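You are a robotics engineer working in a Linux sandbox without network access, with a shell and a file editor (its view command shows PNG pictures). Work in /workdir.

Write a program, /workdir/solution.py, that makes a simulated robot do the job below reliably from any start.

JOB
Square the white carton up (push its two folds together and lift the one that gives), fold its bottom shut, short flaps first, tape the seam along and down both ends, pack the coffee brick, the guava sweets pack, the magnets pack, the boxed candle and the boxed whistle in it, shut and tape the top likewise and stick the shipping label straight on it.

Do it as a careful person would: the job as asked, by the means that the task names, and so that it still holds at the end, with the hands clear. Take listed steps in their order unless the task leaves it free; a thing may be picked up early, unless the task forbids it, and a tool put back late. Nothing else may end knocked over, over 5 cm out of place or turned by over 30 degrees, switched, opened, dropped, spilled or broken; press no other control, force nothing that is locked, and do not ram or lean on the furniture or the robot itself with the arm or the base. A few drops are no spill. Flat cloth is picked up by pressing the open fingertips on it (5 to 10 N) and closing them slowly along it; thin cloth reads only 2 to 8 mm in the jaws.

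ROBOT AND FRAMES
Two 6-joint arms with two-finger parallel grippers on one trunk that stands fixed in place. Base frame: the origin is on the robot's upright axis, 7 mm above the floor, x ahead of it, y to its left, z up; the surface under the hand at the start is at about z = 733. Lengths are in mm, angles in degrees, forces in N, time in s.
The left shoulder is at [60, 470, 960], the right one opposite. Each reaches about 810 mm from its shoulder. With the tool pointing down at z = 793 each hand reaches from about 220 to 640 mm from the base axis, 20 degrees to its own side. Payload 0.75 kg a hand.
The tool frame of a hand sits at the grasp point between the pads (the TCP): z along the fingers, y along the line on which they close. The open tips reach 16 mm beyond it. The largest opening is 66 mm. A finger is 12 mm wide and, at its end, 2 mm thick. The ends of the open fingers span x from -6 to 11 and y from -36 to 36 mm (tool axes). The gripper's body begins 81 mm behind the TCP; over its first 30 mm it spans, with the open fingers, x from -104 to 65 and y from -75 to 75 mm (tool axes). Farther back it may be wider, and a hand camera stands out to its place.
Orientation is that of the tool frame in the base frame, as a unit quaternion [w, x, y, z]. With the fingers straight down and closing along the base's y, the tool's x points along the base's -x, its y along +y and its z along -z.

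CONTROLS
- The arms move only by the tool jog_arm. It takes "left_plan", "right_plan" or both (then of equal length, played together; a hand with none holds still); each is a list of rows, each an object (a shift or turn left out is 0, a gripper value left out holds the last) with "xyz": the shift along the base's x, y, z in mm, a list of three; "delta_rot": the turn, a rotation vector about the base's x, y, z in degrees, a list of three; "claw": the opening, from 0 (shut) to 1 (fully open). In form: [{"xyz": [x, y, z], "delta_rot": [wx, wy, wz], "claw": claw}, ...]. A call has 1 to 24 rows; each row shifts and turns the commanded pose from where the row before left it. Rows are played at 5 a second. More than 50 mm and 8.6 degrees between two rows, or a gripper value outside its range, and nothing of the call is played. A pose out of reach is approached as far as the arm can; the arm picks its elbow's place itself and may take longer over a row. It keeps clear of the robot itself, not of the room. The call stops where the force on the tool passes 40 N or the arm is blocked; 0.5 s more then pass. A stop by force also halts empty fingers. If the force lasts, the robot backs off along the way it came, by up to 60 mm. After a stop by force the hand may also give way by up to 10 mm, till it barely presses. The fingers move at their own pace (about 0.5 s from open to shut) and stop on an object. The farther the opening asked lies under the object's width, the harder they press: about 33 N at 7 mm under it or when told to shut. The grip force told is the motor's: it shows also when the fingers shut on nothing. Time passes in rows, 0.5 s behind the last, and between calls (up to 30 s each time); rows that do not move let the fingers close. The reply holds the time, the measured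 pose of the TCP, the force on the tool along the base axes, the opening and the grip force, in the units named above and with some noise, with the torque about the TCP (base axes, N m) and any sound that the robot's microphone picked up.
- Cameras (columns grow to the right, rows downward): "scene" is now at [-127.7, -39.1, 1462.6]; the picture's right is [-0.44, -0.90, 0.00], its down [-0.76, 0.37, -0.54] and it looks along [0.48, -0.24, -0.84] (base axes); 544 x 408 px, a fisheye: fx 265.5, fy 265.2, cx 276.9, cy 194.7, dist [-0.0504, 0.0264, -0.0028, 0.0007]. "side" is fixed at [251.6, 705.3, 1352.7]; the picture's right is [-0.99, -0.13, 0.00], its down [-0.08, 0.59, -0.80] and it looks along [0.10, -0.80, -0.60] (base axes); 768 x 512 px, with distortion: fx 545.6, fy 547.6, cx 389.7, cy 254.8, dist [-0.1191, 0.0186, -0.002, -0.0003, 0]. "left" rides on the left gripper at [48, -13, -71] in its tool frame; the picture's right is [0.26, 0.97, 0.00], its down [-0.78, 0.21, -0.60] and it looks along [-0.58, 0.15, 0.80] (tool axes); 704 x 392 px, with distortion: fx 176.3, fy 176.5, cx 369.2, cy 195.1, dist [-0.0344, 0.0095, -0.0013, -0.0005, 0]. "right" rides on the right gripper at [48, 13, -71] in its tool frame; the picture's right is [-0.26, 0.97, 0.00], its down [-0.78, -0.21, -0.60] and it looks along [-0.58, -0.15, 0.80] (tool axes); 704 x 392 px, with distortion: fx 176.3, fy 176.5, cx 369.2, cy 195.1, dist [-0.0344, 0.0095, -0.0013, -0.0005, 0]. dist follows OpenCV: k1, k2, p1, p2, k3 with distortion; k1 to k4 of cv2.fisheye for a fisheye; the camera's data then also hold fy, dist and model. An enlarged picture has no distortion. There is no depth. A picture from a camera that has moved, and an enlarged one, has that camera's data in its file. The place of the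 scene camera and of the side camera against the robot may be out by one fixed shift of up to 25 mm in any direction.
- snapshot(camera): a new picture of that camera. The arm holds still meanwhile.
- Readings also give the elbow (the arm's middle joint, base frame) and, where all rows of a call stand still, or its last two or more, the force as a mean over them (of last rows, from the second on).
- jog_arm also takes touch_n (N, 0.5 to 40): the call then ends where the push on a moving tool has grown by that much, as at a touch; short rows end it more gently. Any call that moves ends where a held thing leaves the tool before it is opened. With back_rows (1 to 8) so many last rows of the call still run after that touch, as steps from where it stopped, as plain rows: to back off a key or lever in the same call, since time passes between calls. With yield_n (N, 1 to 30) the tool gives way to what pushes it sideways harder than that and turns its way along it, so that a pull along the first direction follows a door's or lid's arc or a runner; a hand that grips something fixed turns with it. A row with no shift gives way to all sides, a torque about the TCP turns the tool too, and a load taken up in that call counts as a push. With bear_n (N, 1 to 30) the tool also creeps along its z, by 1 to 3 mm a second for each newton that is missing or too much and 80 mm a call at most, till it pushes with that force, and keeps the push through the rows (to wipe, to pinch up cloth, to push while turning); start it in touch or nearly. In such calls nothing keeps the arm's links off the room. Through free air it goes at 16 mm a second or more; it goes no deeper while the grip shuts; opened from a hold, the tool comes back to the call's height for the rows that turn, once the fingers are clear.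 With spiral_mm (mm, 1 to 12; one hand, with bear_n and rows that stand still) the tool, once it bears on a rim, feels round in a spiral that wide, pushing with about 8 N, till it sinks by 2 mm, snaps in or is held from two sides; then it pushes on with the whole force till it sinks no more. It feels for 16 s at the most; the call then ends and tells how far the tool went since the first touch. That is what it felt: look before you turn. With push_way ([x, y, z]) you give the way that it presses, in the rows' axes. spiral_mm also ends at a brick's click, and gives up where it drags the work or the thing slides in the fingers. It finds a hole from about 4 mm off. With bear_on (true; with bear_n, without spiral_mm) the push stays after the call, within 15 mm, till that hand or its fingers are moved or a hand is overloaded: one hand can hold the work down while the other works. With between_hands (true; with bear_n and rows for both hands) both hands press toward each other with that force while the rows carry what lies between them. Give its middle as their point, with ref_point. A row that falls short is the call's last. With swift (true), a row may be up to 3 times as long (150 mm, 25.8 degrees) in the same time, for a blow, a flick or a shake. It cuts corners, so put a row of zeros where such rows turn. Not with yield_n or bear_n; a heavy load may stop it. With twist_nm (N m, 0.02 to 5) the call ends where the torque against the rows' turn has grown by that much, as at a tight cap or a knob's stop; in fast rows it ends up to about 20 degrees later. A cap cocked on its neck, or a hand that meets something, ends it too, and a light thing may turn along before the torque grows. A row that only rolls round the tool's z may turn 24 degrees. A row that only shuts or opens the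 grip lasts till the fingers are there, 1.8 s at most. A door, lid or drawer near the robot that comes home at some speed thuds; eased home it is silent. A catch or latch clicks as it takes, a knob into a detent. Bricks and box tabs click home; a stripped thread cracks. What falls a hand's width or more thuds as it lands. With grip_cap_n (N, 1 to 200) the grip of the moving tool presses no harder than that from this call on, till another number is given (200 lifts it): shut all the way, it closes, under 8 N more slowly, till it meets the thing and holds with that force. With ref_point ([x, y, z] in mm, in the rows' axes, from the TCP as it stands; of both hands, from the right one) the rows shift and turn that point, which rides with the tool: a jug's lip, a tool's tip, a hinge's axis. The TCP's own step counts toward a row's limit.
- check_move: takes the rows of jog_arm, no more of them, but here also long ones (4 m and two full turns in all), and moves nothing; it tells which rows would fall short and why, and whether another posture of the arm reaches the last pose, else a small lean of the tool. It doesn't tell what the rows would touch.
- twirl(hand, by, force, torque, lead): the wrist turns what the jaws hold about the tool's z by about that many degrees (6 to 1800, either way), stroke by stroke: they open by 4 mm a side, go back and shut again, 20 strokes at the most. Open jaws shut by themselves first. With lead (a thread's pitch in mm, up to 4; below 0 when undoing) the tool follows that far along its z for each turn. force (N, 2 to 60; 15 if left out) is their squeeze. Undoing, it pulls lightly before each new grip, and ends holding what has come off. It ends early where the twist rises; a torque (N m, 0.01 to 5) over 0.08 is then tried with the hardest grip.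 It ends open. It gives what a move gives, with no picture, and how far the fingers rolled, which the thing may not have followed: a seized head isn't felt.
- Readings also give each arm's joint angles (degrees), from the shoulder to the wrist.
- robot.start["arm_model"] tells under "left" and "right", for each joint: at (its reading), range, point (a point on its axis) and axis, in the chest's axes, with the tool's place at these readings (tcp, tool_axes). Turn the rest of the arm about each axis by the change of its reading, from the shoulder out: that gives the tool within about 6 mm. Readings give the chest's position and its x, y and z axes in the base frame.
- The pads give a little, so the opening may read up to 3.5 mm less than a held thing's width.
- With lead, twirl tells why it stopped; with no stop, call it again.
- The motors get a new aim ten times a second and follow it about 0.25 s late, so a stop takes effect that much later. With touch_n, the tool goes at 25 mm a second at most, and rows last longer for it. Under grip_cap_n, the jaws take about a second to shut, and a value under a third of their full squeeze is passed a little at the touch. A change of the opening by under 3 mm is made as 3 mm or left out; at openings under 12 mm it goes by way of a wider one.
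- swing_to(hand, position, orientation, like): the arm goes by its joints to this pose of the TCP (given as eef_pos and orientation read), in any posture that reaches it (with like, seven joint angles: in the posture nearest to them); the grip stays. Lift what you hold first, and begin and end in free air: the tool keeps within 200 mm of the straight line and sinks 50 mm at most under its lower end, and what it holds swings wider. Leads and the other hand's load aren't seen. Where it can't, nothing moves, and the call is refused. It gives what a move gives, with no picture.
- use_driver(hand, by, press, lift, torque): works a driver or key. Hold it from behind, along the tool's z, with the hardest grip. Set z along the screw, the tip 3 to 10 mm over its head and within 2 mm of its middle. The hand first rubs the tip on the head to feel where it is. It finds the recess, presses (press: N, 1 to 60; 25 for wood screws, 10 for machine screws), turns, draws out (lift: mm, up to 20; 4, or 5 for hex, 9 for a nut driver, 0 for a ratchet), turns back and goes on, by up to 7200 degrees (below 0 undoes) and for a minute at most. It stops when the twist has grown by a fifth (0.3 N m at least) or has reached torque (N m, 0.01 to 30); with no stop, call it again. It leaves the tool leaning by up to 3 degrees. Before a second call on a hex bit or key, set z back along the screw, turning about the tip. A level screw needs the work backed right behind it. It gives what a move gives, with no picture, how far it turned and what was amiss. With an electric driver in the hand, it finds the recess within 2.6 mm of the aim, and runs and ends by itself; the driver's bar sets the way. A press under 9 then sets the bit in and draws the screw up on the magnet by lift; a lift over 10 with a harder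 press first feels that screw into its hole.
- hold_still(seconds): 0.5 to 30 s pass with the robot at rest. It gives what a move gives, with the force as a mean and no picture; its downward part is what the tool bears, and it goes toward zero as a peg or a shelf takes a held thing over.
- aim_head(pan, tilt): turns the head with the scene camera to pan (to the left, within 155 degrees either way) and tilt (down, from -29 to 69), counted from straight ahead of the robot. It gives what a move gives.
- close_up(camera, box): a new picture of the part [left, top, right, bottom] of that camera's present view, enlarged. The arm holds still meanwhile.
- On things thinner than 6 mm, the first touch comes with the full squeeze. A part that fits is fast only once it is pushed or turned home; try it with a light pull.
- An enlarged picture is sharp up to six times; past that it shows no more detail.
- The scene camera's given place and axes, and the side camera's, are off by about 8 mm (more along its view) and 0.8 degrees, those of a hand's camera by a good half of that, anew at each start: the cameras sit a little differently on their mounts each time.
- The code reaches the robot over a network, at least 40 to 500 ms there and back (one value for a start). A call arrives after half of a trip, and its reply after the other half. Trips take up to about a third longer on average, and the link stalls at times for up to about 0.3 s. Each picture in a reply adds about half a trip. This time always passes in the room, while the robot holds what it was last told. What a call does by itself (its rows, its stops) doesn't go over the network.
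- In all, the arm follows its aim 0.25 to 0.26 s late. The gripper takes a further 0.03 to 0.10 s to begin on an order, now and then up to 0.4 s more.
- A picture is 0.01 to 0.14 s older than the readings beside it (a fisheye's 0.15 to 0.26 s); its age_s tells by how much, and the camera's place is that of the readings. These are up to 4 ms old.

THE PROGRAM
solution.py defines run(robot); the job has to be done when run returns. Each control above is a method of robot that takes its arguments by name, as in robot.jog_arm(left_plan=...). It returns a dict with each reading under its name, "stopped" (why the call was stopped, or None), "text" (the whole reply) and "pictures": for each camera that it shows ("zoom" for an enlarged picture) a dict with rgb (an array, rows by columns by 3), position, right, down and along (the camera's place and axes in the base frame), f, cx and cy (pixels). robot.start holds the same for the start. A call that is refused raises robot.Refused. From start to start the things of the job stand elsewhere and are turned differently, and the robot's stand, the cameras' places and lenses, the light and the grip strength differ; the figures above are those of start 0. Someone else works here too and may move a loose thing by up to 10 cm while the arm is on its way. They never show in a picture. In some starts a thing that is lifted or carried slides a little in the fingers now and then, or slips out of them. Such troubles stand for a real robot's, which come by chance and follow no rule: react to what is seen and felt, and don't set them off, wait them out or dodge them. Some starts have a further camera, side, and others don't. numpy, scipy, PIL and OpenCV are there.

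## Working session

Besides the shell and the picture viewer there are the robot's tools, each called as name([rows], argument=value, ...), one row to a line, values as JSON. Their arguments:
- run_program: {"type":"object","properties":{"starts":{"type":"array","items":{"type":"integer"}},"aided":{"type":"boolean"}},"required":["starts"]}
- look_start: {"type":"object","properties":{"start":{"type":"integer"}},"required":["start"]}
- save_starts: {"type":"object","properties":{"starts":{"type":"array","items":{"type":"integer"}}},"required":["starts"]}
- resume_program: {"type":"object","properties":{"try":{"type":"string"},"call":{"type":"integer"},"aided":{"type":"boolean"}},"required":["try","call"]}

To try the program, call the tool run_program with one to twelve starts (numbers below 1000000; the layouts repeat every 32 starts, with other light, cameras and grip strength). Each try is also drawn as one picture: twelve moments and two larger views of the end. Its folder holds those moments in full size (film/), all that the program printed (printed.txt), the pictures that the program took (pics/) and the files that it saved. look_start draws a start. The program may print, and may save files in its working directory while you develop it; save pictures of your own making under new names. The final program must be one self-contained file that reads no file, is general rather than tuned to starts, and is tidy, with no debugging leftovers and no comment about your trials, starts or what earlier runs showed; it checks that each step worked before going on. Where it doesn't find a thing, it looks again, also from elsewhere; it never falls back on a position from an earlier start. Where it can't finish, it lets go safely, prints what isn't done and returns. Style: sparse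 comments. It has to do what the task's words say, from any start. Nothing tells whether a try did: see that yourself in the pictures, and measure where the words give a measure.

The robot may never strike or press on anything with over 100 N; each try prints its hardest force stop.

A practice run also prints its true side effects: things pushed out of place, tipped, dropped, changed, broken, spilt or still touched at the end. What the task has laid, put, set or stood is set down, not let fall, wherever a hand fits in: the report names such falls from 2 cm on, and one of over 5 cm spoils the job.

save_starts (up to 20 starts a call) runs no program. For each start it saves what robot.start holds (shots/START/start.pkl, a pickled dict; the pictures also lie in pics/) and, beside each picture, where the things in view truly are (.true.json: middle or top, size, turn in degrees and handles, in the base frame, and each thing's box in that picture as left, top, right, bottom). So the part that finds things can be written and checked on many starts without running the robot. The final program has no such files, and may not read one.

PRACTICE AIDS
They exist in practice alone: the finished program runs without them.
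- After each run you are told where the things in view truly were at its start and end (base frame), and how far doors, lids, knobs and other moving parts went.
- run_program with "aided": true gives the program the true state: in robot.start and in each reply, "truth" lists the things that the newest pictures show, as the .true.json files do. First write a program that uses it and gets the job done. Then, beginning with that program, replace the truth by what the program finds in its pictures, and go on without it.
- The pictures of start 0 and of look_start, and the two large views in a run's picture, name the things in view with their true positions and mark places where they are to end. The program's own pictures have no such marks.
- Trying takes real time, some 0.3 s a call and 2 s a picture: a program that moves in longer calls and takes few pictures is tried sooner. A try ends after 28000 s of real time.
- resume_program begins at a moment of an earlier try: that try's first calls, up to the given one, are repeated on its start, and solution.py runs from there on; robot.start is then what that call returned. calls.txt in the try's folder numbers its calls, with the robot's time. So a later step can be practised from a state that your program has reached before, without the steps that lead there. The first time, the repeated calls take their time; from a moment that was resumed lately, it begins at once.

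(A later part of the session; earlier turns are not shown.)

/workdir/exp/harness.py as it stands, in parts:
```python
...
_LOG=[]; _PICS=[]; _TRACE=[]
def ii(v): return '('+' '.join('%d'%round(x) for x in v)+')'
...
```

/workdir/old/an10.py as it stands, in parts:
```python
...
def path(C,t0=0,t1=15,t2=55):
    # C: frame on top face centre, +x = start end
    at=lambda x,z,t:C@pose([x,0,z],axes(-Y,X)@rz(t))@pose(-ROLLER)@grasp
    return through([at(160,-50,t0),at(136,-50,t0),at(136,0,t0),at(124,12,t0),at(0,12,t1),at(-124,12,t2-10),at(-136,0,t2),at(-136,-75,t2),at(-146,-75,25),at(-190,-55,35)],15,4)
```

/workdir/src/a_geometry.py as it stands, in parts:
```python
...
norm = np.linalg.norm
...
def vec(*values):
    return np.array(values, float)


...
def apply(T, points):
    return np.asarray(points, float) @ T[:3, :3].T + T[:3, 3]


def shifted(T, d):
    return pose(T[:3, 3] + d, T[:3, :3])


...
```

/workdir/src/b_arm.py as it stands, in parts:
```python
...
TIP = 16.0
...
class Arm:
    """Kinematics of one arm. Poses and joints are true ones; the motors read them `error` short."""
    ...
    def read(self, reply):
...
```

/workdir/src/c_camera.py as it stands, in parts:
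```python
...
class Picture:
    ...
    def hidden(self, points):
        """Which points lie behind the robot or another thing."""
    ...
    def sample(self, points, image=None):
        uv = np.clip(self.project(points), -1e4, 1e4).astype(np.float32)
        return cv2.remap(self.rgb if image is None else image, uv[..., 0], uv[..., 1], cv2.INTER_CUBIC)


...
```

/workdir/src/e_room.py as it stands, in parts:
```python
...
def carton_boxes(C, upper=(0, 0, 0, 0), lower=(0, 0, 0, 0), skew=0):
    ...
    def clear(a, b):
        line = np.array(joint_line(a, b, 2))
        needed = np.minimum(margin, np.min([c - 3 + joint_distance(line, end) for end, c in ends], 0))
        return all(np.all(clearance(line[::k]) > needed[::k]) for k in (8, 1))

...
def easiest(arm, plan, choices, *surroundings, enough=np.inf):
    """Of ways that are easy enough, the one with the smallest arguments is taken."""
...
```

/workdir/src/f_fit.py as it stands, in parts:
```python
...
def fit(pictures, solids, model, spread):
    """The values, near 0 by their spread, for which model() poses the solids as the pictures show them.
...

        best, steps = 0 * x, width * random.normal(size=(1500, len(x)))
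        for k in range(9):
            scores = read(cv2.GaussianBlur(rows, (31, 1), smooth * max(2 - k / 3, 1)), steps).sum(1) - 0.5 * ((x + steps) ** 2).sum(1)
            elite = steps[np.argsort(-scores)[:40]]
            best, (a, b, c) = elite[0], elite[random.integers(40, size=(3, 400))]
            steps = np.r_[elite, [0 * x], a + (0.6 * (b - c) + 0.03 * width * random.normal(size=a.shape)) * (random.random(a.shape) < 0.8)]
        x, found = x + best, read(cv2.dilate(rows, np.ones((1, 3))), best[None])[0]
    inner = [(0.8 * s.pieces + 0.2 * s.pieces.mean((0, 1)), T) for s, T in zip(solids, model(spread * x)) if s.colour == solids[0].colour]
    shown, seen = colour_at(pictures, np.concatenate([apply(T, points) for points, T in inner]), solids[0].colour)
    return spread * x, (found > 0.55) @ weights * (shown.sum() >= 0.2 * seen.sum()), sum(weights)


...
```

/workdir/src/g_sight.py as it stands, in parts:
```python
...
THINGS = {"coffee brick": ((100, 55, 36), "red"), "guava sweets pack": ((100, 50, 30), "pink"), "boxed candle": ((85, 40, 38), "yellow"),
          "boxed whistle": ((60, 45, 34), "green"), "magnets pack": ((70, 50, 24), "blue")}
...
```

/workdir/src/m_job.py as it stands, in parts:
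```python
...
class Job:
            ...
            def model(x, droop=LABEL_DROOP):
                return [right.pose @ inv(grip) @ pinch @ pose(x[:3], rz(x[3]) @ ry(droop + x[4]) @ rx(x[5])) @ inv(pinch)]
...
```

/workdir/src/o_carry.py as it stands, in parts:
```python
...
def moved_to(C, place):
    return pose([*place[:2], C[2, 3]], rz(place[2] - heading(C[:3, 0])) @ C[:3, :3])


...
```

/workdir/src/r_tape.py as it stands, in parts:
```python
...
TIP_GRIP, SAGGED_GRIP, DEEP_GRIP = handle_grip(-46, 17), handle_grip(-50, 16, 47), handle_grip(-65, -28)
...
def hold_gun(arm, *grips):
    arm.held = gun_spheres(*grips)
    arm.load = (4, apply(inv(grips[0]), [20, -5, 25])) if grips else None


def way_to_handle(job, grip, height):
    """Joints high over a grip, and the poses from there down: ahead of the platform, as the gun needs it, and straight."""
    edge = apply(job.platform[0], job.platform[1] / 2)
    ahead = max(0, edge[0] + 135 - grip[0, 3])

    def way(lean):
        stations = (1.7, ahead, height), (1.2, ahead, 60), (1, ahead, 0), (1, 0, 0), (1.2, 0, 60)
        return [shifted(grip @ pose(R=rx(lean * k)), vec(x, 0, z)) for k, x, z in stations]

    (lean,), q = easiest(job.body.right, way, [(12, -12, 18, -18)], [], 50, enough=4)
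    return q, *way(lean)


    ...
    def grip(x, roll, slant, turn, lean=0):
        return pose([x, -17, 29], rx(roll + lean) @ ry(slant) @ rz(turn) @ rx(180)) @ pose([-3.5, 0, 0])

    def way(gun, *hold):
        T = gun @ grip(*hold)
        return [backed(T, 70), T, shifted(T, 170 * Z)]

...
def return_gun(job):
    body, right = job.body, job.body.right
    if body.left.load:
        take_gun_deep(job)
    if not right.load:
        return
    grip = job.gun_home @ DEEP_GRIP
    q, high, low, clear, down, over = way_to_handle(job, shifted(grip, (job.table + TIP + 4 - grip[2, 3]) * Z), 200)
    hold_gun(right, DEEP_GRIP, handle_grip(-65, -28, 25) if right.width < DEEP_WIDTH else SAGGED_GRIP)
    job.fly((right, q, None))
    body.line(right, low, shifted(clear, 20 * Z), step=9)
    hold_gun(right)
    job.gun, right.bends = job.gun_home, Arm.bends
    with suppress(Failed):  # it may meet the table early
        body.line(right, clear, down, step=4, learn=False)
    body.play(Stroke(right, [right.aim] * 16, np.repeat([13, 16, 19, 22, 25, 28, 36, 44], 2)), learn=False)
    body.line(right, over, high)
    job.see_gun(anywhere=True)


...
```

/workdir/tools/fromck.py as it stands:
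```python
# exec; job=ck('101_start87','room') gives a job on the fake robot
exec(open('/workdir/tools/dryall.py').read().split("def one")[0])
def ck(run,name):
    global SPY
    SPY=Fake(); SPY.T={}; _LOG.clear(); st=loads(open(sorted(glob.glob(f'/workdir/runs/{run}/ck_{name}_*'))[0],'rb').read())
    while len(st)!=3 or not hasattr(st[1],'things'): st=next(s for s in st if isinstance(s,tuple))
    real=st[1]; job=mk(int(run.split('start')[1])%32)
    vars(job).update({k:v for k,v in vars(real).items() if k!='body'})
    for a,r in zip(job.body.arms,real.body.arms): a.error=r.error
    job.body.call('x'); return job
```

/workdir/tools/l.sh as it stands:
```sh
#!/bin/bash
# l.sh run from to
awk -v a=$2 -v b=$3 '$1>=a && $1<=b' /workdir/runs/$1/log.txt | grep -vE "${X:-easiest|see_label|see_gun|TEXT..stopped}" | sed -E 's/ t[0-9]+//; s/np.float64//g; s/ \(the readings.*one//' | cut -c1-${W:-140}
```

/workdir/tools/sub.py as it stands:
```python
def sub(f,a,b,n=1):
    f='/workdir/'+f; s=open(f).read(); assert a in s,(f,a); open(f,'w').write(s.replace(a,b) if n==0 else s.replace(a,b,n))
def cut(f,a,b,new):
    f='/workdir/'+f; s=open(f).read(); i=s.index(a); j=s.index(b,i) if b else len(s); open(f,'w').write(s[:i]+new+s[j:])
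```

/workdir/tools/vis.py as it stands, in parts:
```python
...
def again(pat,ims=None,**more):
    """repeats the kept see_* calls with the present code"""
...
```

```bash
cd /workdir && cat tools/load.py | head -30; sed -n 1,200p exp/lib1.py | grep -n "def fit\|_RATIO\|def versus" ; cat > /tmp/cs.py <<'E'
exec(open('/workdir/tools/vis.py').read())
_c=colour_at
def colour_at(pictures,points,colour):
    r=_c(pictures,points,colour)
    if points.ndim==3 and points.shape[1]==2:
        for p in pictures:
            s,n=_c([p],points,colour); v=p.sample(points,p.balanced).reshape(-1,1,3)[~p.hidden(points).ravel()]
            print('  ',round(float(s.sum()),1),n.sum(), len(v) and np.round(np.percentile(cv2.cvtColor(np.float32(v),cv2.COLOR_RGB2HSV)[:,0],[20,50,80],axis=0).T,2).tolist())
    return r
again('120_start130/kp_0420*')
E
python3 /tmp/cs.py
```

```text
import glob,pickle,sys,json,time,re
sys.path.insert(0,'/workdir/tools')
from truth import *
from mont import mont
for _f in sorted(glob.glob('/workdir/src/*.py')): exec(compile(open(_f).read(),_f,'exec'))
np.set_printoptions(precision=2,suppress=True,linewidth=200)
exec(open('/workdir/exp/harness.py').read()); exec(open('/workdir/exp/lib1.py').read()); SPY=None
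np.set_printoptions(precision=2,suppress=True,linewidth=200)
def kept(pat): return [loads(open(f,'rb').read()) for f in sorted(glob.glob('/workdir/runs/'+pat))]
def ortho(p,F,xr,yr,z,res=4,grid=10):
    xs=np.arange(xr[0],xr[1],1/res); ys=np.arange(yr[1],yr[0],-1/res)
    P=np.stack([*np.meshgrid(xs,ys),np.full((len(ys),len(xs)),z)],-1)
    im=p.sample(apply(F,P))[...,::-1].copy(); ov=im.copy()
    for x in range(xr[0],xr[1],grid):
        cv2.line(ov,(int((x-xr[0])*res),0),(int((x-xr[0])*res),9999),(255,255,0),1)
        if x%(2*grid)==0:
            for i in(im,ov): cv2.putText(i,str(x),(int((x-xr[0])*res),12),0,.4,(255,255,255))
    for y in range(yr[0],yr[1],grid):
        cv2.line(ov,(0,int((yr[1]-y)*res)),(9999,int((yr[1]-y)*res)),(255,255,0),1)
        if y%(2*grid)==0:
            for i in(im,ov): cv2.putText(i,str(y),(0,int((yr[1]-y)*res)),0,.4,(255,255,255))
    return cv2.addWeighted(im,.7,ov,.3,0)
def arms():
    st=start(0); A=Arm('left',st),Arm('right',st)
    for a in A: a.aim=PARKED
    return A
def draw(sph,boxes,at=(380,0,900),k=.75,size=(520,440),views=((0,90),(0,0),(90,0)),text=''):
    out=[]
    for az,el in views:
        R=rz(az)@ry(el); right,up,dep=-R[:,1],R[:,2],R[:,0]
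26:_FITS={}; _fit=fit; _sure=sure; _LOOKS=[]; _RATIO=[]; _OV=[]
27:def fit(pictures,solids,model,*a,**k):
30:    r=_sure(f,n,*a,**k); _RATIO.append('%d/%d%s'%(f,n,'' if r else '!'))
32:        P,S,T=_FITS[f,n]; _OV.extend(overlay(p,[(S,T)],text=_RATIO[-1]) for p in P)
36:def versus(s,m,a,r):
53:        slim(s.body); before=dumps((s,m,a,k)); _LOOKS.clear(); _RATIO.clear(); _OV.clear(); r=None
59:            log(m,*_RATIO,*v)
   6.3 36.0 [[30.54, 40.85, 95.86], [0.06, 0.08, 0.38], [0.82, 1.78, 1.91]]
   11.4 96.0 [[35.15, 74.97, 113.74], [0.06, 0.09, 0.28], [0.82, 1.41, 1.67]]
120_130 0420_see_thing 0/32! the boxed whistle is not to be
```

```bash
cd /workdir && sed -n 26,62p exp/lib1.py | cut -c1-260; cat > /tmp/cs.py <<'E'
exec(open('/workdir/tools/vis.py').read())
import io,contextlib
_c=colour_at; REC=[]; CUR=[]
src=open('/workdir/src/f_fit.py').read()
src=src[src.index('def fit('):src.index('def colour_at')].replace('def fit(','def _fit(').replace("    return spread * x, (found > 0.55)","""    sh=[]
    for f in (.8,.9,.95):
        s_,n_=colour_at(pictures,np.concatenate([apply(T,f*s.pieces+(1-f)*s.pieces.mean((0,1))) for s,T in zip(solids,model(spread*x)) if s.colour==solids[0].colour]),solids[0].colour); sh.append(s_.sum()/max(n_.sum(),1))
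    CUR.append((model(spread*x)[0],(found>.55)@weights,sum(weights),sh,solids[0].colour))
    return spread * x, (found > 0.55)""")
exec(src)
k=int(sys.argv[1])
for f in sorted(glob.glob('/workdir/runs/118_*/kp_*see_thing*')+glob.glob('/workdir/runs/120_*/kp_*see_thing*'))[k::2]:
    CUR.clear()
    try:
        with contextlib.redirect_stdout(io.StringIO()): again(f[14:])
    except Exception as e: print(f,e); continue
    for T,fo,n,sh,col in CUR:
        name=next(n_ for n_ in THINGS if THINGS[n_][1]==col)
        t=SPY.T.get(name)
        if t: REC.append((f[14:],col,norm(T[:3,3]-t['middle']),fo,n,sh))
pickle.dump(REC,open(f'/tmp/cs{k}.pkl','wb'))
E
(OMP_NUM_THREADS=1 timeout 550 python3 /tmp/cs.py 0 & OMP_NUM_THREADS=1 timeout 550 python3 /tmp/cs.py 1; wait) 2>&1 | tail
```

```text
_FITS={}; _fit=fit; _sure=sure; _LOOKS=[]; _RATIO=[]; _OV=[]
def fit(pictures,solids,model,*a,**k):
    x,f,n=_fit(pictures,solids,model,*a,**k); _FITS[f,n]=(pictures,solids,model(x)); return x,f,n
def sure(f,n,*a,**k):
    r=_sure(f,n,*a,**k); _RATIO.append('%d/%d%s'%(f,n,'' if r else '!'))
    if (f,n) in _FITS:
        P,S,T=_FITS[f,n]; _OV.extend(overlay(p,[(S,T)],text=_RATIO[-1]) for p in P)
    _FITS.clear(); return r
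def fresh(n): return SPY.T[n] if n in SPY.fresh else None
def d2(T,t,add=0,per=180): return '(%.0f %.0f %.0f; %.1f)'%(*(T[:3,3]-t['centre']),wrap(heading(T[:3,0])-t['yaw']-add,per)) if t else '?'
def versus(s,m,a,r):
    if m=='see_carton':
        K=nearframe(s.carton); d=offset(K,s.carton); return 'at',ii([*s.carton[:2,3],heading(s.carton[:3,0])]),'err',ii(d[[0,1,2,5]]),'skew %.0f'%s.skew,ii(s.upper),angles().split(' at')[0]
    if m=='see_gun': return d2(r@pose(29*Z),fresh('red tape gun'),0,360),
    if m=='see_label': return d2(r,fresh('shipping label'),90,360),
    if m=='see_thing': return a[0][:9],d2(r[0],fresh(a[0])),ii(r[1][1:])
    if m=='see_held': return a[0][:9],d2(a[1].pose@inv(r),fresh(a[0])),'slid',ii(offset(a[2],r))
    if m=='see_held_gun':
        G=a[0].pose@inv(r); return 'roller err',ii(apply(G,ROLLER)-apply(tgun(G),ROLLER)),'slid',ii(offset(a[1],r)),a[0].width
    if m=='see_held_label': return 'grip',ii(r[:3,3]),fresh('shipping label')
    if m=='see_stuck_label': return ii(r[:3,3]),heading(r[:3,0]),d2(s.lid@r,fresh('shipping label'),90,360)
    return r,
class TJob(Job):
    def look(s,*a,**k):
        p=Job.look(s,*a,**k); q=Picture(dict(p.data,rgb=p.rgb)); q.pose,q.spheres,q.boxes=p.pose,p.spheres,p.boxes; _LOOKS.append((a[0],q)); return p
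def _wrap(m):
    def f(s,*a,**k):
        slim(s.body); before=dumps((s,m,a,k)); _LOOKS.clear(); _RATIO.clear(); _OV.clear(); r=None
        try:
            r=getattr(Job,m)(s,*a,**k); return r
        finally:
            try: v=versus(s,m,a,r) if r is not None else ('FAILED',)
            except Exception as e: v=(repr(e),)
            log(m,*_RATIO,*v)
            if _LOOKS: keep(m,before,list(_LOOKS))
            for i,im in enumerate(_OV): cv2.imwrite('o_%04d_%d.jpg'%(SPY.n,i),im)
    setattr(TJob,m,f)
Traceback (most recent call last):
  File "/tmp/cs.py", line 20, in <module>
    if t: REC.append((f[14:],col,norm(T[:3,3]-t['middle']),fo,n,sh))
                                              ~^^^^^^^^^^
KeyError: 'middle'
Traceback (most recent call last):
  File "/tmp/cs.py", line 20, in <module>
    if t: REC.append((f[14:],col,norm(T[:3,3]-t['middle']),fo,n,sh))
                                              ~^^^^^^^^^^
KeyError: 'middle'
```

```bash
cd /workdir && sed -i "s/t\['middle'\]/t['centre']/" /tmp/cs.py && (OMP_NUM_THREADS=1 timeout 570 python3 /tmp/cs.py 0 & OMP_NUM_THREADS=1 timeout 570 python3 /tmp/cs.py 1; wait) 2>&1 | tail; cat > /tmp/cs2.py <<'E'
import pickle,numpy as np
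R=pickle.load(open('/tmp/cs0.pkl','rb'))+pickle.load(open('/tmp/cs1.pkl','rb'))
for col in 'red pink yellow green blue'.split():
    good=np.array([r[5] for r in R if r[1]==col and r[2]<8 and r[3]>max(14,.64*r[4])])
    bad=np.array([r[5] for r in R if r[1]==col and r[2]>15 and r[3]>max(14,.52*r[4])]).reshape(-1,3)
    print(col,len(good),np.round(np.percentile(good,[0,2,10,50],axis=0).T,2).tolist())
    print('   bad',len(bad),np.round(np.sort(bad,0)[::-1][:10].T,2).tolist())
E
python3 /tmp/cs2.py
```

```text
red 166 [[0.23, 0.24, 0.33, 0.45], [0.56, 0.64, 0.68, 0.77], [0.56, 0.61, 0.65, 0.77]]
   bad 31 [[0.6100000143051147, 0.6100000143051147, 0.5899999737739563, 0.5899999737739563, 0.5799999833106995, 0.5600000023841858, 0.550000011920929, 0.5299999713897705, 0.5199999809265137, 0.5], [0.8700000047683716, 0.7799999713897705, 0.6899999976158142, 0.6200000047683716, 0.6100000143051147, 0.5899999737739563, 0.5899999737739563, 0.5699999928474426, 0.5600000023841858, 0.5199999809265137], [0.8399999737739563, 0.7300000190734863, 0.7300000190734863, 0.5899999737739563, 0.5799999833106995, 0.5799999833106995, 0.5799999833106995, 0.5600000023841858, 0.5400000214576721, 0.5400000214576721]]
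pink 166 [[0.29, 0.33, 0.39, 0.49], [0.45, 0.6, 0.67, 0.75], [0.43, 0.59, 0.68, 0.76]]
   bad 20 [[0.550000011920929, 0.5199999809265137, 0.5199999809265137, 0.5099999904632568, 0.49000000953674316, 0.4300000071525574, 0.4300000071525574, 0.41999998688697815, 0.41999998688697815, 0.4099999964237213], [0.7599999904632568, 0.7300000190734863, 0.5899999737739563, 0.5400000214576721, 0.5400000214576721, 0.5400000214576721, 0.5400000214576721, 0.5299999713897705, 0.5299999713897705, 0.5199999809265137], [0.7099999785423279, 0.6800000071525574, 0.5299999713897705, 0.5199999809265137, 0.5099999904632568, 0.5, 0.49000000953674316, 0.49000000953674316, 0.47999998927116394, 0.47999998927116394]]
yellow 153 [[0.32, 0.35, 0.39, 0.52], [0.34, 0.51, 0.59, 0.67], [0.27, 0.51, 0.55, 0.63]]
   bad 18 [[0.47999998927116394, 0.3499999940395355, 0.3499999940395355, 0.33000001311302185, 0.3100000023841858, 0.30000001192092896, 0.27000001072883606, 0.27000001072883606, 0.25999999046325684, 0.25999999046325684], [0.41999998688697815, 0.4099999964237213, 0.3400000035762787, 0.33000001311302185, 0.33000001311302185, 0.33000001311302185, 0.33000001311302185, 0.33000001311302185, 0.3199999928474426, 0.3199999928474426], [0.4699999988079071, 0.3799999952316284, 0.3499999940395355, 0.3400000035762787, 0.3400000035762787, 0.3400000035762787, 0.33000001311302185, 0.33000001311302185, 0.33000001311302185, 0.33000001311302185]]
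green 184 [[0.13, 0.15, 0.36, 0.49], [0.29, 0.42, 0.55, 0.69], [0.22, 0.43, 0.53, 0.64]]
   bad 24 [[0.5699999928474426, 0.550000011920929, 0.550000011920929, 0.5400000214576721, 0.5400000214576721, 0.5099999904632568, 0.5, 0.49000000953674316, 0.49000000953674316, 0.49000000953674316], [0.5600000023841858, 0.5600000023841858, 0.5400000214576721, 0.5400000214576721, 0.5299999713897705, 0.5099999904632568, 0.49000000953674316, 0.49000000953674316, 0.47999998927116394, 0.47999998927116394], [0.5600000023841858, 0.5199999809265137, 0.5199999809265137, 0.5099999904632568, 0.5099999904632568, 0.49000000953674316, 0.47999998927116394, 0.47999998927116394, 0.4699999988079071, 0.4699999988079071]]
blue 214 [[0.27, 0.34, 0.4, 0.51], [0.42, 0.52, 0.63, 0.76], [0.35, 0.47, 0.57, 0.71]]
   bad 98 [[0.6000000238418579, 0.5899999737739563, 0.5699999928474426, 0.550000011920929, 0.5299999713897705, 0.5299999713897705, 0.5099999904632568, 0.49000000953674316, 0.49000000953674316, 0.49000000953674316], [0.6499999761581421, 0.6399999856948853, 0.6100000143051147, 0.5799999833106995, 0.5799999833106995, 0.5799999833106995, 0.5699999928474426, 0.5600000023841858, 0.5600000023841858, 0.5600000023841858], [0.6600000262260437, 0.5899999737739563, 0.5799999833106995, 0.5699999928474426, 0.5699999928474426, 0.5600000023841858, 0.550000011920929, 0.550000011920929, 0.5400000214576721, 0.5400000214576721]]
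```

```bash
cd /workdir && python3 - <<'E'
s=open('/tmp/cs.py').read()
s=s[:s.index('k=int(sys')]+'''
k=int(sys.argv[1])
for m,step in [[('see_gun',2),('see_held_gun',2),('see_label',1),('see_held_label',1),('see_stuck_label',1)],[('see_held.',2),('see_carton',8)]][k]:
  R=[]
  for f in sorted(glob.glob(f'/workdir/runs/118_*/kp_*_{m}*')+glob.glob(f'/workdir/runs/120_*/kp_*_{m}*'))[::step]:
    CUR.clear()
    try:
        with contextlib.redirect_stdout(io.StringIO()): again(f[14:])
    except Exception as e: continue
    if CUR:
        T,fo,n,sh,col=max(CUR,key=lambda c:c[1]-.45*c[2])
        if fo>.6*n: R.append(sh)
  print(m,len(R),np.round(np.percentile(np.float64(R),[0,10,50],axis=0).T,2).tolist(),flush=True)
'''
open('/tmp/cs3.py','w').write(s)
E
(OMP_NUM_THREADS=1 timeout 570 python3 /tmp/cs3.py 0 & OMP_NUM_THREADS=1 timeout 570 python3 /tmp/cs3.py 1; wait) 2>&1 | tail
```

```text
see_held. 81 [[0.23, 0.31, 0.39], [0.57, 0.62, 0.69], [0.58, 0.63, 0.72]]
see_gun 129 [[0.33, 0.46, 0.57], [0.41, 0.48, 0.6], [0.36, 0.46, 0.54]]
see_held_gun 114 [[0.49, 0.53, 0.85], [0.48, 0.52, 0.83], [0.48, 0.53, 0.72]]
<string>:88: UserWarning: Optimal rotation is not uniquely or poorly defined for the given sets of vectors.
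see_label 94 [[0.85, 0.88, 0.93], [0.92, 1.0, 1.0], [0.91, 0.98, 1.0]]
see_held_label 19 [[0.79, 0.83, 0.87], [0.91, 0.91, 0.92], [0.85, 0.86, 0.88]]
see_stuck_label 18 [[0.8, 0.83, 0.87], [1.0, 1.0, 1.0], [1.0, 1.0, 1.0]]
see_carton 135 [[0.56, 0.69, 0.8], [0.53, 0.66, 0.78], [0.51, 0.62, 0.74]]
```

```bash
cd /workdir && cat > /tmp/e.py <<'E'
exec(open('/workdir/tools/sub.py').read())
sub('f_fit','(0.8 * s.pieces + 0.2 * s.pieces.mean((0, 1)), T)','(0.9 * s.pieces + 0.1 * s.pieces.mean((0, 1)), T)')
E
python3 /tmp/e.py; W=190 tools/l.sh 120_start136 140 232; echo; grep -n "candle\|boxed can" runs/120_start136/log.txt | tail -12 | cut -c1-200; W=190 tools/l.sh 120_start135 508 540
```

```text
141 see_held 66/68 guava swe (1 2 -1; -0.3) slid (1 1 -3 -1 -1 0)
145 guava sweets pack  in K (483 -8 4) want (484 -8 3) yaw -67.40 tilt 0 e (0 1 0 0 0 0) 58.10 carton (0 1 0)
147 see_thing 77/78 guava swe (1 2 -0; -0.4) (50 30)
147 plan left []
148 CHECKPOINT room real 399
148 plan slide [('left', 11, ((378, -160, 74), (170.0), 90, 10)), ('right', 12, ((378, -160, 74), (-170.0), 315, 10))]
150 see_carton 44/46 at (353 -169 68) err (0 -1 0 0) skew 88 (0 0 0 0) W2 B[0 - 0 0] T[0 0? 0 0]
155 TEXT ['stopped in row 6 (right hand): the force on the tool passed its limit at 40 N']
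155 TROUBLE a move was stopped in row 6 (right hand): the force on the tool passed its limit at 40 N open_carton:2666>bring:1831>slide_carton:1823>press_and_slide:1774>move:333
161 see_carton 50/52 at (358 -167 69) err (0 0 0 0) skew 88 (0 0 0 0) W2 B[0 - 0 0] T[0 0? 0 0]
164 see_carton 64/65 at (358 -167 69) err (1 -1 0 1) skew 88 (0 0 0 0) W2 B[0? - 0? 0?] T[0? 0? 0? 0]
167 see_thing 49/51 coffee br (1 2 0; 0.0) (55 36)
168 see_thing 50/51 guava swe (1 1 0; 0.2) (50 30)
169 see_thing 46/48 boxed can (1 1 0; -0.9) (40 38)
170 see_thing 34/36 boxed whi (1 2 0; -0.6) (45 34)
171 see_thing 34/34 magnets p (1 2 0; -0.5) (50 24)
171 plan slide [('left', 11, ((378, -160, 74), (170.0), 225, -10)), ('right', 12, ((378, -160, 74), (-170.0), 315, 10))]
173 see_carton 54/56 at (359 -167 69) err (0 0 0 0) skew 88 (0 0 0 0) W2 B[0 - 0 0] T[0 0? 0 0]
178 TEXT ['stopped in row 3 (right hand): the force on the tool passed its limit at 40 N']
178 TROUBLE a move was stopped in row 3 (right hand): the force on the tool passed its limit at 40 N open_carton:2666>bring:1831>slide_carton:1823>press_and_slide:1774>move:333
184 see_carton 59/61 at (376 -162 73) err (-1 -1 0 0) skew 88 (0 0 0 0) W2 B[0 0 0 0] T[0 0? 0? 0]
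186 see_carton 68/69 at (376 -162 73) err (3 0 0 2) skew 88 (0 0 0 0) W2 B[0? 0 0? 0?] T[0? 0? 0? 0]
189 see_thing 51/51 coffee br (1 2 0; 0.0) (55 36)
190 see_thing 50/51 guava swe (1 1 0; 0.2) (50 30)
191 see_thing 48/48 boxed can (1 1 0; -0.0) (40 38)
192 see_thing 35/36 boxed whi (0 2 0; 0.0) (45 34)
193 see_thing 34/34 magnets p (1 2 0; -0.4) (50 24)
195 see_carton 67/68 at (376 -162 73) err (-1 -1 0 0) skew 88 (0 0 0 0) W2 B[0 0 0? 0] T[0 0? 0 0]
201 touch 7.01 1.85
208 sq 1.60 W2 tips [118.3   6.7] [-294.4   10.4] d 413 F (10 20 19) (-12 -25 0)
209 sq 14 W14 tips [118.4   6.7] [-290.1   45.1] d 410 F (10 16 17) (-7 -19 -2)
210 sq 35 W38 tips [118.4   6.6] [-262.1  106.7] d 394 F (6 7 1) (-4 -11 1)
211 sq 72 W77 tips [117.2   9. ] [-172.   168.9] d 330 F (2 1 0) (-6 -6 1)
215 sq 45 W45 tips [124.2   7. ] [-235.6  104.3] d 373 F (-5 8 1) (-1 -3 -3)
216 sq 68 W68 tips [124.    7.5] [-183.4  141.3] d 335 F (4 4 8) (-5 -8 1)
217 sq 97 W88 tips [147.5  11.2] [-109.1  156.6] d 295 F (4 10 -13) (-8 -14 14)
218 sq 92 W87 tips [138.3  11.5] [-123.5  154.9] d 299 F (0 7 -7) (2 0 14)
220 see_carton 77/78 at (402 -82 74) err (0 0 0 0) skew 7 (0 0 0 0) W83 B[0 0 0? 0] T[0 0 0? 0?]
220 TROUBLE the carton did not come square open_carton:2667>square_up:1623
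226 see_carton 26/85! FAILED
232 see_carton 29/88! 85/87 at (407 -72 73) err (5 13 -4 0) skew 63 (0 0 0 0) W27? B[0? 0? 0? 0?] T[0? 0? 0? 0?]

242:627 t1322 see_thing 70/71 boxed can (1 2 0; 0.8) (40 38)
243:627 t1322 plan boxed can l (180, 10) 2
244:630 t1326 see_thing 70/71 boxed can (1 2 0; 0.8) (40 38)
245:633 t1329 see_thing 67/68 boxed can (1 3 0; 0.4) (40 38)
246:635 t1336 picked boxed candle 39.80 [-1.   0.3 -2.   0.2  0.1  0.3]
253:645 t1349 see_thing 48/48 boxed can (1 3 -0; 0.4) (40 38)
254:645 t1349 plan boxed can l (180, 10) 1
255:648 t1356 see_thing 70/70 boxed can (1 3 0; 0.4) (40 38)
256:651 t1359 see_thing 67/68 boxed can (1 3 0; 0.4) (40 38)
257:653 t1366 picked boxed candle 39.80 [-0.9  0.1 -1.9 -0.  -0.  -0.1]
259:659 t1377 see_held 54/59 boxed can (1 1 0; -0.0) slid (4 1 -1 0 1 0)
260:663 t1390 boxed candle  in K (49 41 -26) want (55 33 -19) yaw 0.09 tilt 0 e (1 -1 -4 0 0 0) 48.60 carton (-1 0 0)
509 see_carton 62/66 at (325 -112 112) err (1 1 0 0) skew -1 (94 -1 88 0) W88 B[90 90? 90 90] T[94 88 0 0]
516 see_carton 74/83 at (325 -113 112) err (1 1 0 0) skew -1 (89 65 89 1) W88 B[90 90? 90? 90] T[88 89 0 68]
520 TEXT ['stopped in row 7 (left hand): the arm was blocked; the commanded pose is now the measured one']
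520 TROUBLE a move was stopped in row 7 (left hand): the arm was blocked; the commanded pose is now the measured one shut_flaps:2683>fold_flaps:1935>sweep:1894>move:333
526 see_carton 82/91 at (322 -112 105) err (2 0 0 0) skew -1 (89 42 89 34) W88 B[90 90 90? 90?] T[88 89 31 46]
533 see_carton 84/93 at (322 -112 105) err (1 1 0 0) skew -1 (89 42 89 34) W88 B[90? 90? 90? 90?] T[88? 89 31? 46]
539 see_carton 83/94 at (322 -112 105) err (2 1 0 0) skew -1 (89 42 89 34) W88 B[90 90? 90 90] T[88 89? 31 46]Traceback (most recent call last):
  File "/tmp/e.py", line 2, in <module>
    sub('f_fit','(0.8 * s.pieces + 0.2 * s.pieces.mean((0, 1)), T)','(0.9 * s.pieces + 0.1 * s.pieces.mean((0, 1)), T)')
    ~~~^^^^^^^^^^^^^^^^^^^^^^^^^^^^^^^^^^^^^^^^^^^^^^^^^^^^^^^^^^^^^^^^^^^^^^^^^^^^^^^^^^^^^^^^^^^^^^^^^^^^^^^^^^^^^^^^^
  File "<string>", line 2, in sub
FileNotFoundError: [Errno 2] No such file or directory: '/workdir/f_fit'
```

```bash
cd /workdir && cat src/o_carry.py src/n_square.py
```

```text
# ---------------------------------------------------------------- moving the carton

LYING, STANDING, UPRIGHT = HALF_WIDTH + BOARD / 2, HALF_HEIGHT + FLAP, HALF_HEIGHT + BOARD / 2


def carton_pose(x, y, z, head, roll=0):
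    return pose([x, y, z], rz(head) @ rx(roll))


def place_of(C):
    return vec(*C[:2, 3], heading(C[:3, 0]))


def moved_to(C, place):
    return pose([*place[:2], C[2, 3]], rz(place[2] - heading(C[:3, 0])) @ C[:3, :3])


def distance_from(C, place):
    return norm(offset(C, moved_to(C, place)) * [1, 1, 0, 0, 0, 4])


def wall_grip(C, side, spot, turn, off=0):
    """Both fingertips on an end wall. They hold only when the fingers are nearly square to it."""
    R = C[:3, :3] @ rx(turn) @ axes(-side * X, -side * Y)
    return fingertip(apply(C, [side * (HALF_LENGTH + BOARD + off), *spot]), R @ ry(-9 * R[2, 0]))


def carry_course(table, start, goal):
    height = table + 215 if start[4] != goal[4] else goal[2] + 20
    corners = [start, [*start[:2], height, *start[3:]], [*goal[:2], height, *goal[3:]], goal + 15 * np.eye(5)[2], goal]
    course = [start]
    for a, b, pace in zip(corners, np.array(corners[1:]), (1, 1.4, 1, 0.25)):
        course += list(np.linspace(a, b, int(max(norm((b - a)[:3]) / 16, norm((b - a)[3:]) / 5) / pace) + 2)[1:])
    return [carton_pose(*state) for state in course]


def carry(job, goal, spot, opening):
    """Lifts the carton by its end walls and sets it down at goal (x, y, z, heading, roll)."""
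    body, C = job.body, job.carton

    def plan():
        return carry_course(job.table, vec(*C[:3, 3], heading(C[:3, 0]), 90 * round(C[2, 1])), vec(*goal))

    def both(poses, offs=None):
        body.play(*[stroke(a, [wall_grip(T, a.side, spot, turns[a], off) for T in poses for off in offs or [0]],
                           push=None if offs else [pushing(-11 * a.side * T[:3, 0]) for T in poses]) for a in body.arms], learn=False)

    course, turns, entries = plan(), {}, []
    for arm in body.arms:
        def way(turn):
            return [wall_grip(C, arm.side, spot, turn, 30)] + [wall_grip(T, arm.side, spot, turn) for T in course[::-3][::-1]]
        (turns[arm],), q = easiest(arm, way, [range(0, 360, 15)], job.room("carton"), opening)
        entries.append((arm, q, opening))
    job.fly(*entries)
    C = job.see_carton()
    course = plan()
    both([C], (30, 30))
    body.settle(*body.arms, within=2.5)
    both([C], (24, 18, 12, 8, 4, 0))
    both([C] + course)
    job.carton = course[-1]
    both(course[-1:], (0, 5, 12, 20, 30))
    if lying(job.see_carton(anywhere=True, by=search_carton)) != lying(course[-1]):
        raise Failed("the carton did not turn with the hands")


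def lift_carton(job, place):
    """Sets the carton on end; if it lies, with its creased flap up."""
    x, y, head = place
    if lying(job.carton):
        carry(job, [x, y, job.table + STANDING, head - 2, -180 * job.lower.any()], (4, 0), OPENING)
    else:
        carry(job, [x, y, job.carton[2, 3], head, 0], (0, 10), 50)


def turn_over(job):
    x, y, head = job.places["packing"]
    if not lying(job.carton) and not job.lower.any():
        bring(job, slide_carton, job.places["work"] + TAPING_SHIFT, 55)
        carry(job, [x, y, job.table + LYING, head, -90], (-40, 5), 50)
    if lying(job.carton):
        bring(job, slide_carton, job.places["packing"], 70)
        carry(job, [x + 10, y, job.table + (STANDING if job.lower.any() else UPRIGHT), head, -180], (-40, -26), 50)
    if not job.lower.any():
        raise Failed("the carton does not stand on its bottom")


def rim_pinch(side, lean, turn, height=0):
    """The fingers on either face of an upright long flap, from above and clear of the short one."""
    along = min(100, HALF_LENGTH - 30 * sin(lean) / cos(lean))
    return fingertip([side * along, side * HALF_WIDTH, STANDING - 24 + height], ry(side * lean) @ rz(turn) @ DOWN)


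def drag_open_carton(job, place):
    body, C = job.body, job.carton
    holds, entries = {}, []
    for arm in body.arms:
        def way(*hold):
            pinch = rim_pinch(arm.side, *hold)
            return from_above(C @ pinch, 50) + from_above(moved_to(C, place) @ pinch, 55)[::-1]
        hold, q = easiest(arm, way, [(15, 30, 45, 58), (0, 180)], job.room("carton"), 50)
        holds[arm] = partial(rim_pinch, arm.side, *hold)
        entries.append((arm, q, 50))
    job.fly(*entries)
    C = job.see_carton()
    course = [C] + between(C, moved_to(C, place), 8, 1.5)
    body.lines(*[(a, C @ holds[a]()) for a in body.arms], step=12)
    body.play(*[Stroke(a, [a.aim] * 4, 0) for a in body.arms], learn=False, grip_cap_n=200)
    if min(a.width for a in body.arms) < 1:
        raise Failed("a hand missed the carton's flap")
    body.play(*[stroke(a, [T @ holds[a]() for T in course]) for a in body.arms], learn=False)
    job.carton = course[-1]
    body.play(*[Stroke(a, [a.aim] * 3, 50) for a in body.arms], learn=False)
    body.lines(*[(a, job.carton @ holds[a](55)) for a in body.arms], step=15)


def press_and_slide(body, ways, force):
    """Each arm's way leads down onto a thing, along the table and up again."""
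    body.play(*[stroke(a, between(a.target, shifted(w[1], 15 * Z), 12) + through(from_above(w[1], 15), 4)) for a, w in ways.items()], learn=False)
    body.play(*[Stroke(a, [a.aim] * 2, push=pushing(-force * Z)) for a in ways])
    goals = {a: nudged(a.pose, offset(w[1], w[2])) for a, w in ways.items()}
    for _ in range(4):
        short = {a: offset(a.pose, goals[a]) * [1, 1, 0, 0, 0, 1] for a in ways}
        rows = int(max(map(norm, short.values())) / 7 + 0.5)
        paths = {a: a.track([nudged(a.target, short[a] * k) for k in np.linspace(0, 1, rows + 1)]) for a in ways}
        if not rows or any(path is None for path in paths.values()):
            break
        body.play(*[Stroke(a, paths[a], push=pushing(-force * Z)) for a in ways])
    body.lines(*[(a, w[3]) for a, w in ways.items()])


def slide_carton(job, place):
    """The hands press on the flat or the shut carton and take it along. It takes both to turn it."""
    body, C = job.body, job.carton
    flat, boxes = job.skew > 45, job.room("carton")[1:]
    top = job.table + 10 if flat else C[2, 3] + (LYING if lying(C) else UPRIGHT)
    force, half, turns, rise = (12, 170, range(0, 360, 45), 45) if flat else (10 + 6 * job.lower.any(), 100, (0, 180), 85)

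    def way(goal, along, turn, lean):
        press = fingertip([along, 0, 0], rz(turn) @ ry(lean) @ DOWN)
        start, end = [carton_pose(*at[:2], top, at[2]) @ press for at in (place_of(C), goal)]
        return from_above(start, rise) + from_above(end, rise)[::-1]

    def ways_for(arm, goal, spots):
        return [(score - abs(choice[1] - spots[0]) / 15, arm, choice, q)
                for score, choice, q in ranked(arm, way, ([goal], spots, turns, (-10, 10)), boxes, OPENING)]

    def worth(ways):
        spheres = [arm_spheres(arm, q, OPENING) for _, arm, _, q in ways]
        return min([way[0] for way in ways] + [gap_between(*pair)[0] - 15 for pair in itertools.combinations(spheres, 2)], default=-99)

    def turning_to(x, y, _):
        return itertools.product(*[ways_for(a, (x, y, place[2]), a.side * half * vec(0.8, 1)) for a in body.arms])

    def shifting_to(x, y, _):
        return ([way] for a in body.arms for way in ways_for(a, (x, y, here[2]), (0, -40, 40, -80, 80)))

    def plans():
        if abs(place[2] - here[2]) > 2:
            yield turning_to(*place)
        if abs(place[2] - here[2]) > 5 and not flat:
            yield turning_to(*here)
            yield shifting_to(job.places["work"][0] - 10, -70, 0)
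        yield shifting_to(*place)
        yield shifting_to(*(here + place) / 2)

    here = place_of(C)
    ways = next((ways for ways in (max(plan, key=worth, default=[]) for plan in plans()) if worth(ways) > -16 + 7 * len(ways)), None)
    if not ways:
        raise Failed("no hand reaches to slide the carton")
    log("plan slide", [(w[1].name, round(w[0]), w[2]) for w in ways])
    entries = {arm: q for _, arm, _, q in ways}
    job.fly(*[(a, entries.get(a, PARKED), OPENING) for a in body.arms])
    C = job.see_carton()
    body.lines(*[(arm, way(*choice)[0]) for _, arm, choice, _ in ways])
    body.settle(*entries, within=2.5)
    press_and_slide(body, {arm: way(*choice) for _, arm, choice, _ in ways}, force)
    job.carton = moved_to(C, ways[0][2][0])


def bring(job, move, place, within):
    for _ in range(4):
        if distance_from(job.carton, place) <= within:
            return
        move(job, place)
        job.see_carton(anywhere=True)
    if distance_from(job.carton, place) > 2 * within:
        raise Failed("the carton does not come to its place")
# ---------------------------------------------------------------- squaring the carton up

FLAT = 88.0


def ground_frame(C, skew):
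    """The middle of the wall that a lying carton rests on: x away from the robot, y to the left."""
    return C @ pose(hinge(1, 1, skew)[:3, 3] * [1, 1, 0] + BOARD / 2 * Y, np.stack([-Z, X, -Y], 1))


def fold_pin(y, z, lean=26):
    """The shut left fingers at the left fold."""
    return pose([0, y, z], rx(-lean) @ rz(-90) @ DOWN) @ pose([1.5, 0, -TIP])


def fold_hook(y, z):
    """The outer finger of the open right hand."""
    return fingertip([0, y, z], rx(22) @ DOWN, -33)


def tip_on_fold(angle):
    return fold_hook(-120 - 174 * cos(angle), 3.5 + 174 * sin(angle))


def astride_fold(angle, off=0):
    return fold_hook(-124 - off - 174 * cos(angle) + np.interp(angle, [2, 70, 90], [22, 7, 0]), max(4, 174 * sin(angle) - 19))


def lock_push(head, pitch, roll, height, fold, off=0):
    """The shut left fingers on the left bottom flap of the lying carton."""
    point = apply(inv(ground_frame(np.eye(4), 0)), on_flap(0, fold, (off, -height, 72)))
    return fingertip(point, pointing(-head - (95 - fold) / 95 * (80 - head) / 2, pitch, roll))


LOCK_CHOICES = (40, 55, 70), (5, 20, 35), (-90, -60, -30, 0, 30, 60, 90), (-55, -25, 15)


def square_up(job):
    """Opens the flat carton, and creases its left bottom flap, which then keeps it square."""
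    body, (left, right) = job.body, job.body.arms
    F = ground_frame(job.carton, job.skew)

    def pressure(angle, force):
        return force * F[:3, :3] @ vec(0, cos(angle), -sin(angle))

    def swing_up(way, start, end, rows, force):
        angles = np.linspace(start, end, rows)
        forces = [pressure(a * (0.415 if way is tip_on_fold else 1), force) for a in angles]
        strokes = [stroke(right, [F @ way(a) for a in angles], push=[pushing(f, (3, -33, TIP)) for f in forces])]
        pins = [fold_pin(120, pin_height + np.interp(a, [78, 88], [0, 26]), np.interp(a, [45, 75, 88], [26, 35, 52])) for a in angles]
        strokes.append(stroke(left, [F @ T for T in pins], push=[pushing(f * [-1, -1, 0] - (10 if end < 20 else 4) * Z) for f in forces]))
        body.play(*strokes)
        trace_square(job, F, end, tips())

    def tips():
        return apply(inv(F) @ left.pose, [-1.5, 0, TIP]), apply(inv(F) @ right.pose, [3.3, -33, TIP])

    job.fly((left, [F @ fold_pin(132, 60), F @ fold_pin(116, 0)], 0),
            (right, [F @ T for T in (fold_hook(-325, 60 + 174 * cos(job.skew)), tip_on_fold(2), tip_on_fold(70), astride_fold(97))], OPENING))
    F = ground_frame(job.see_carton(), job.skew)
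    body.lines((left, F @ fold_pin(134, 20)), (right, F @ fold_hook(-303, 18)), step=12)
    body.lines((left, F @ fold_pin(134, 7)), (right, F @ fold_hook(-303, 5)), step=4)
    body.touch_down(left, right)
    pin, hook = tips()
    F, pin_height = shifted(F, (hook[2] - 0.7) * Z), pin[2] - hook[2] + 0.7
    log("touch", pin[2], hook[2])
    body.lines((left, F @ fold_pin(134, pin_height)), (right, F @ fold_hook(-303, 8.5)), step=3, learn=False)
    body.settle(right, within=1)
    F = F @ pose([0, tips()[1][1] + 294, 0])
    body.line(left, F @ fold_pin(116, pin_height), step=4, push=pushing(pressure(0, -7) - 5 * Z))
    if job.skew > 75:
        for stage in (1.6, 1.6, 2, 17), (1.6, 14, 6, 17), (14, 35, 6, 10):
            swing_up(tip_on_fold, *stage)
        if norm(np.subtract(*tips())) < 381:
            raise Failed("the carton's fold slipped off the finger")
        swing_up(tip_on_fold, 35, 72, 8, 6)
        down = zip(np.linspace(70, 15, 10), np.linspace(0, -20, 10))
        body.play(stroke(right, [F @ shifted(tip_on_fold(angle), off * Y) for angle, off in down]), learn=False)
        body.line(right, F @ astride_fold(14, 45), F @ astride_fold(12, 25), step=8)
    body.line(right, F @ astride_fold(12), step=5, learn=False)
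    for stage in (12, 45, 10, 3), (45, 68, 7, 4), (68, 97, 11, 12), (97, 92, 3, 18):
        swing_up(astride_fold, *stage)
    body.line(left, F @ fold_pin(140, 45, 52), F @ fold_pin(185, 110, 40))
    job.carton, job.skew = F @ inv(ground_frame(np.eye(4), 0)), 0
    F = ground_frame(job.see_carton(), job.skew)
    if abs(job.skew) > 7:
        raise Failed("the carton did not come square")
    for _ in range(3):
        if job.upper[0] < 40:
            lock_square(job)
    body.line(right, F @ shifted(astride_fold(91), vec(0, -10, 15)), F @ shifted(astride_fold(91), vec(0, -40, 60)), step=10)
    job.see_carton()
    if abs(job.skew) > 12:
        raise Failed("the carton did not stay square")


def lock_square(job):
    body, left = job.body, job.body.left
    F, boxes = ground_frame(job.carton, job.skew), carton_boxes(job.carton)
    choice, q = easiest(left, lambda *c: [F @ lock_push(*c, *at) for at in ((0, 30), (0,), (45,), (90,))], LOCK_CHOICES,
                        job.room("carton") + boxes[:1] + boxes[2:], 0)
    job.fly((left, q, 0))
    body.line(left, F @ lock_push(*choice, 0, 10))
    body.play(stroke(left, [F @ lock_push(*choice, fold) for fold in np.linspace(0, 90, 22)]), learn=False)
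    trace_flaps(job, "lock")
    body.play(stroke(left, [F @ lock_push(*choice, fold, off) for fold, off in np.linspace((86, 8), (0, 30), 16)]), learn=False)
    job.upper[0] = 42
    job.see_carton()
```

```bash
cd /workdir && cat > /tmp/e.py <<'E'
exec(open('/workdir/tools/sub.py').read())
sub('src/f_fit.py','(0.8 * s.pieces + 0.2 * s.pieces.mean((0, 1)), T)','(0.9 * s.pieces + 0.1 * s.pieces.mean((0, 1)), T)')
f='src/r_tape.py'
sub(f,'def way_to_handle(job, grip, height):','def way_to_handle(job, grip, height, asides=(0,)):')
sub(f,'''    def way(lean):
        stations''','''    def way(lean, aside):
        stations''')
sub(f,'vec(x, 0, z)) for k, x, z in stations]','vec(x, aside, z)) for k, x, z in stations]')
sub(f,'''    (lean,), q = easiest(job.body.right, way, [(12, -12, 18, -18)], [], 50, enough=4)
    return q, *way(lean)''','''    choice, q = easiest(job.body.right, way, [(12, -12, 18, -18), asides], carton_boxes(job.carton, job.upper, job.lower), 50, enough=4)
    return q, *way(*choice)''')
sub(f,"grip[2, 3]) * Z), 200)","grip[2, 3]) * Z), 200, range(0, -50, -8))")
sub(f,"job.gun, right.bends = job.gun_home, Arm.bends","job.gun, right.bends = shifted(job.gun_home, (down - grip)[1, 3] * Y), Arm.bends")
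E
python3 /tmp/e.py; cat > /tmp/gw.py <<'E'
exec(open('/workdir/tools/fromck.py').read())
import os
def gap(job,T):
    right=job.body.right; right.bends=(-1,)
    _LOG.clear(); way_to_handle(job,T@TIP_GRIP,230)
    hold_gun(right,DEEP_GRIP); grip=T@DEEP_GRIP
    way_to_handle(job,shifted(grip, (job.table + TIP + 4 - grip[2, 3]) * Z),200,range(0,-50,-8))
    hold_gun(right)
    return ' '.join(re.search(r'\(.*?\) \S+',l).group(0) for l in _LOG)
seen=set()
for d in sorted(glob.glob('/workdir/runs/11[578]_start*')+glob.glob('/workdir/runs/120_start*'))[::-1]:
    r=os.path.basename(d); k=int(r.split('start')[1])%32
    if k in seen: continue
    try: job=ck(r,'tape1')
    except Exception as e: continue
    seen.add(k); print(r,ii(job.gun_home[:2,3]),gap(job,job.gun_home),flush=True)
job=ck('120_start132','fold1'); job.carton=moved_to(job.carton,(343,-149,111)); job.upper[:]=90; print(gap(job,job.gun_home))
E
python3 /tmp/gw.py
```

```text
120_start148 (496 -355) (12, 0) 7.25 (-12, -8) 6.04
120_start136 (386 -518) (12, 0) 10.06 (-12, 0) 13.81
120_start135 (349 -433) (-12, 0) 8.14 (-12, -8) 4.03
120_start134 (413 -505) (12, 0) 9.35 (-12, 0) 13.84
120_start133 (523 -407) (-12, 0) 10.03 (12, 0) 13.80
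120_start131 (367 -377) (12, 0) 9.64 (12, 0) 11.53
120_start130 (498 -457) (-12, 0) 8.38 (12, 0) 13.83
120_start129 (473 -393) (12, 0) 9.55 (12, 0) 13.82
120_start127 (497 -512) (-12, 0) 9.50 (12, 0) 13.85
120_start114 (497 -436) (12, 0) 8.61 (-12, 0) 13.30
118_start138 (497 -351) (12, 0) 10.06 (-12, -8) 8.57
118_start126 (490 -533) (-12, 0) 9.36 (12, 0) 13.83
118_start125 (516 -337) (-12, 0) 8.12 (12, 0) 13.81
118_start124 (355 -569) (-12, 0) 9.99 (12, 0) 13.88
118_start122 (486 -348) (-12, 0) 10.09 (12, 0) 13.88
118_start121 (511 -418) (12, 0) 9.15 (-12, 0) 13.80
118_start120 (475 -441) (-12, 0) 8.33 (12, 0) 13.92
118_start118 (541 -432) (-12, 0) 8.17 (12, 0) 12.19
118_start117 (427 -388) (-12, 0) 9.65 (-12, 0) 13.81
118_start115 (444 -352) (12, 0) 9.56 (12, 0) 13.83
117_start137 (626 -465) (-12, 0) 6.08 (12, 0) 13.36
117_start112 (467 -563) (-12, 0) 8.13 (12, 0) 13.86
117_start111 (524 -458) (-12, 0) 8.81 (12, 0) 13.82
117_start110 (555 -525) (-12, 0) 9.01 (12, 0) 13.75
117_start109 (345 -380) (12, 0) 10.08 (12, 0) 10.99
117_start108 (299 -621) (12, 0) -4.15 (18, -32) 8.66
115_start123 (421 -586) (-12, 0) 8.86 (12, 0) 13.83
115_start119 (341 -450) (-12, 0) 5.64 (12, -48) 1.40
115_start113 (359 -564) (-12, 0) 10.05 (12, 0) 13.93
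115_start100 (471 -308) (-12, 0) 8.45 (-12, 0) 13.72
(12, 0) 7.88 (12, 0) 7.65
```

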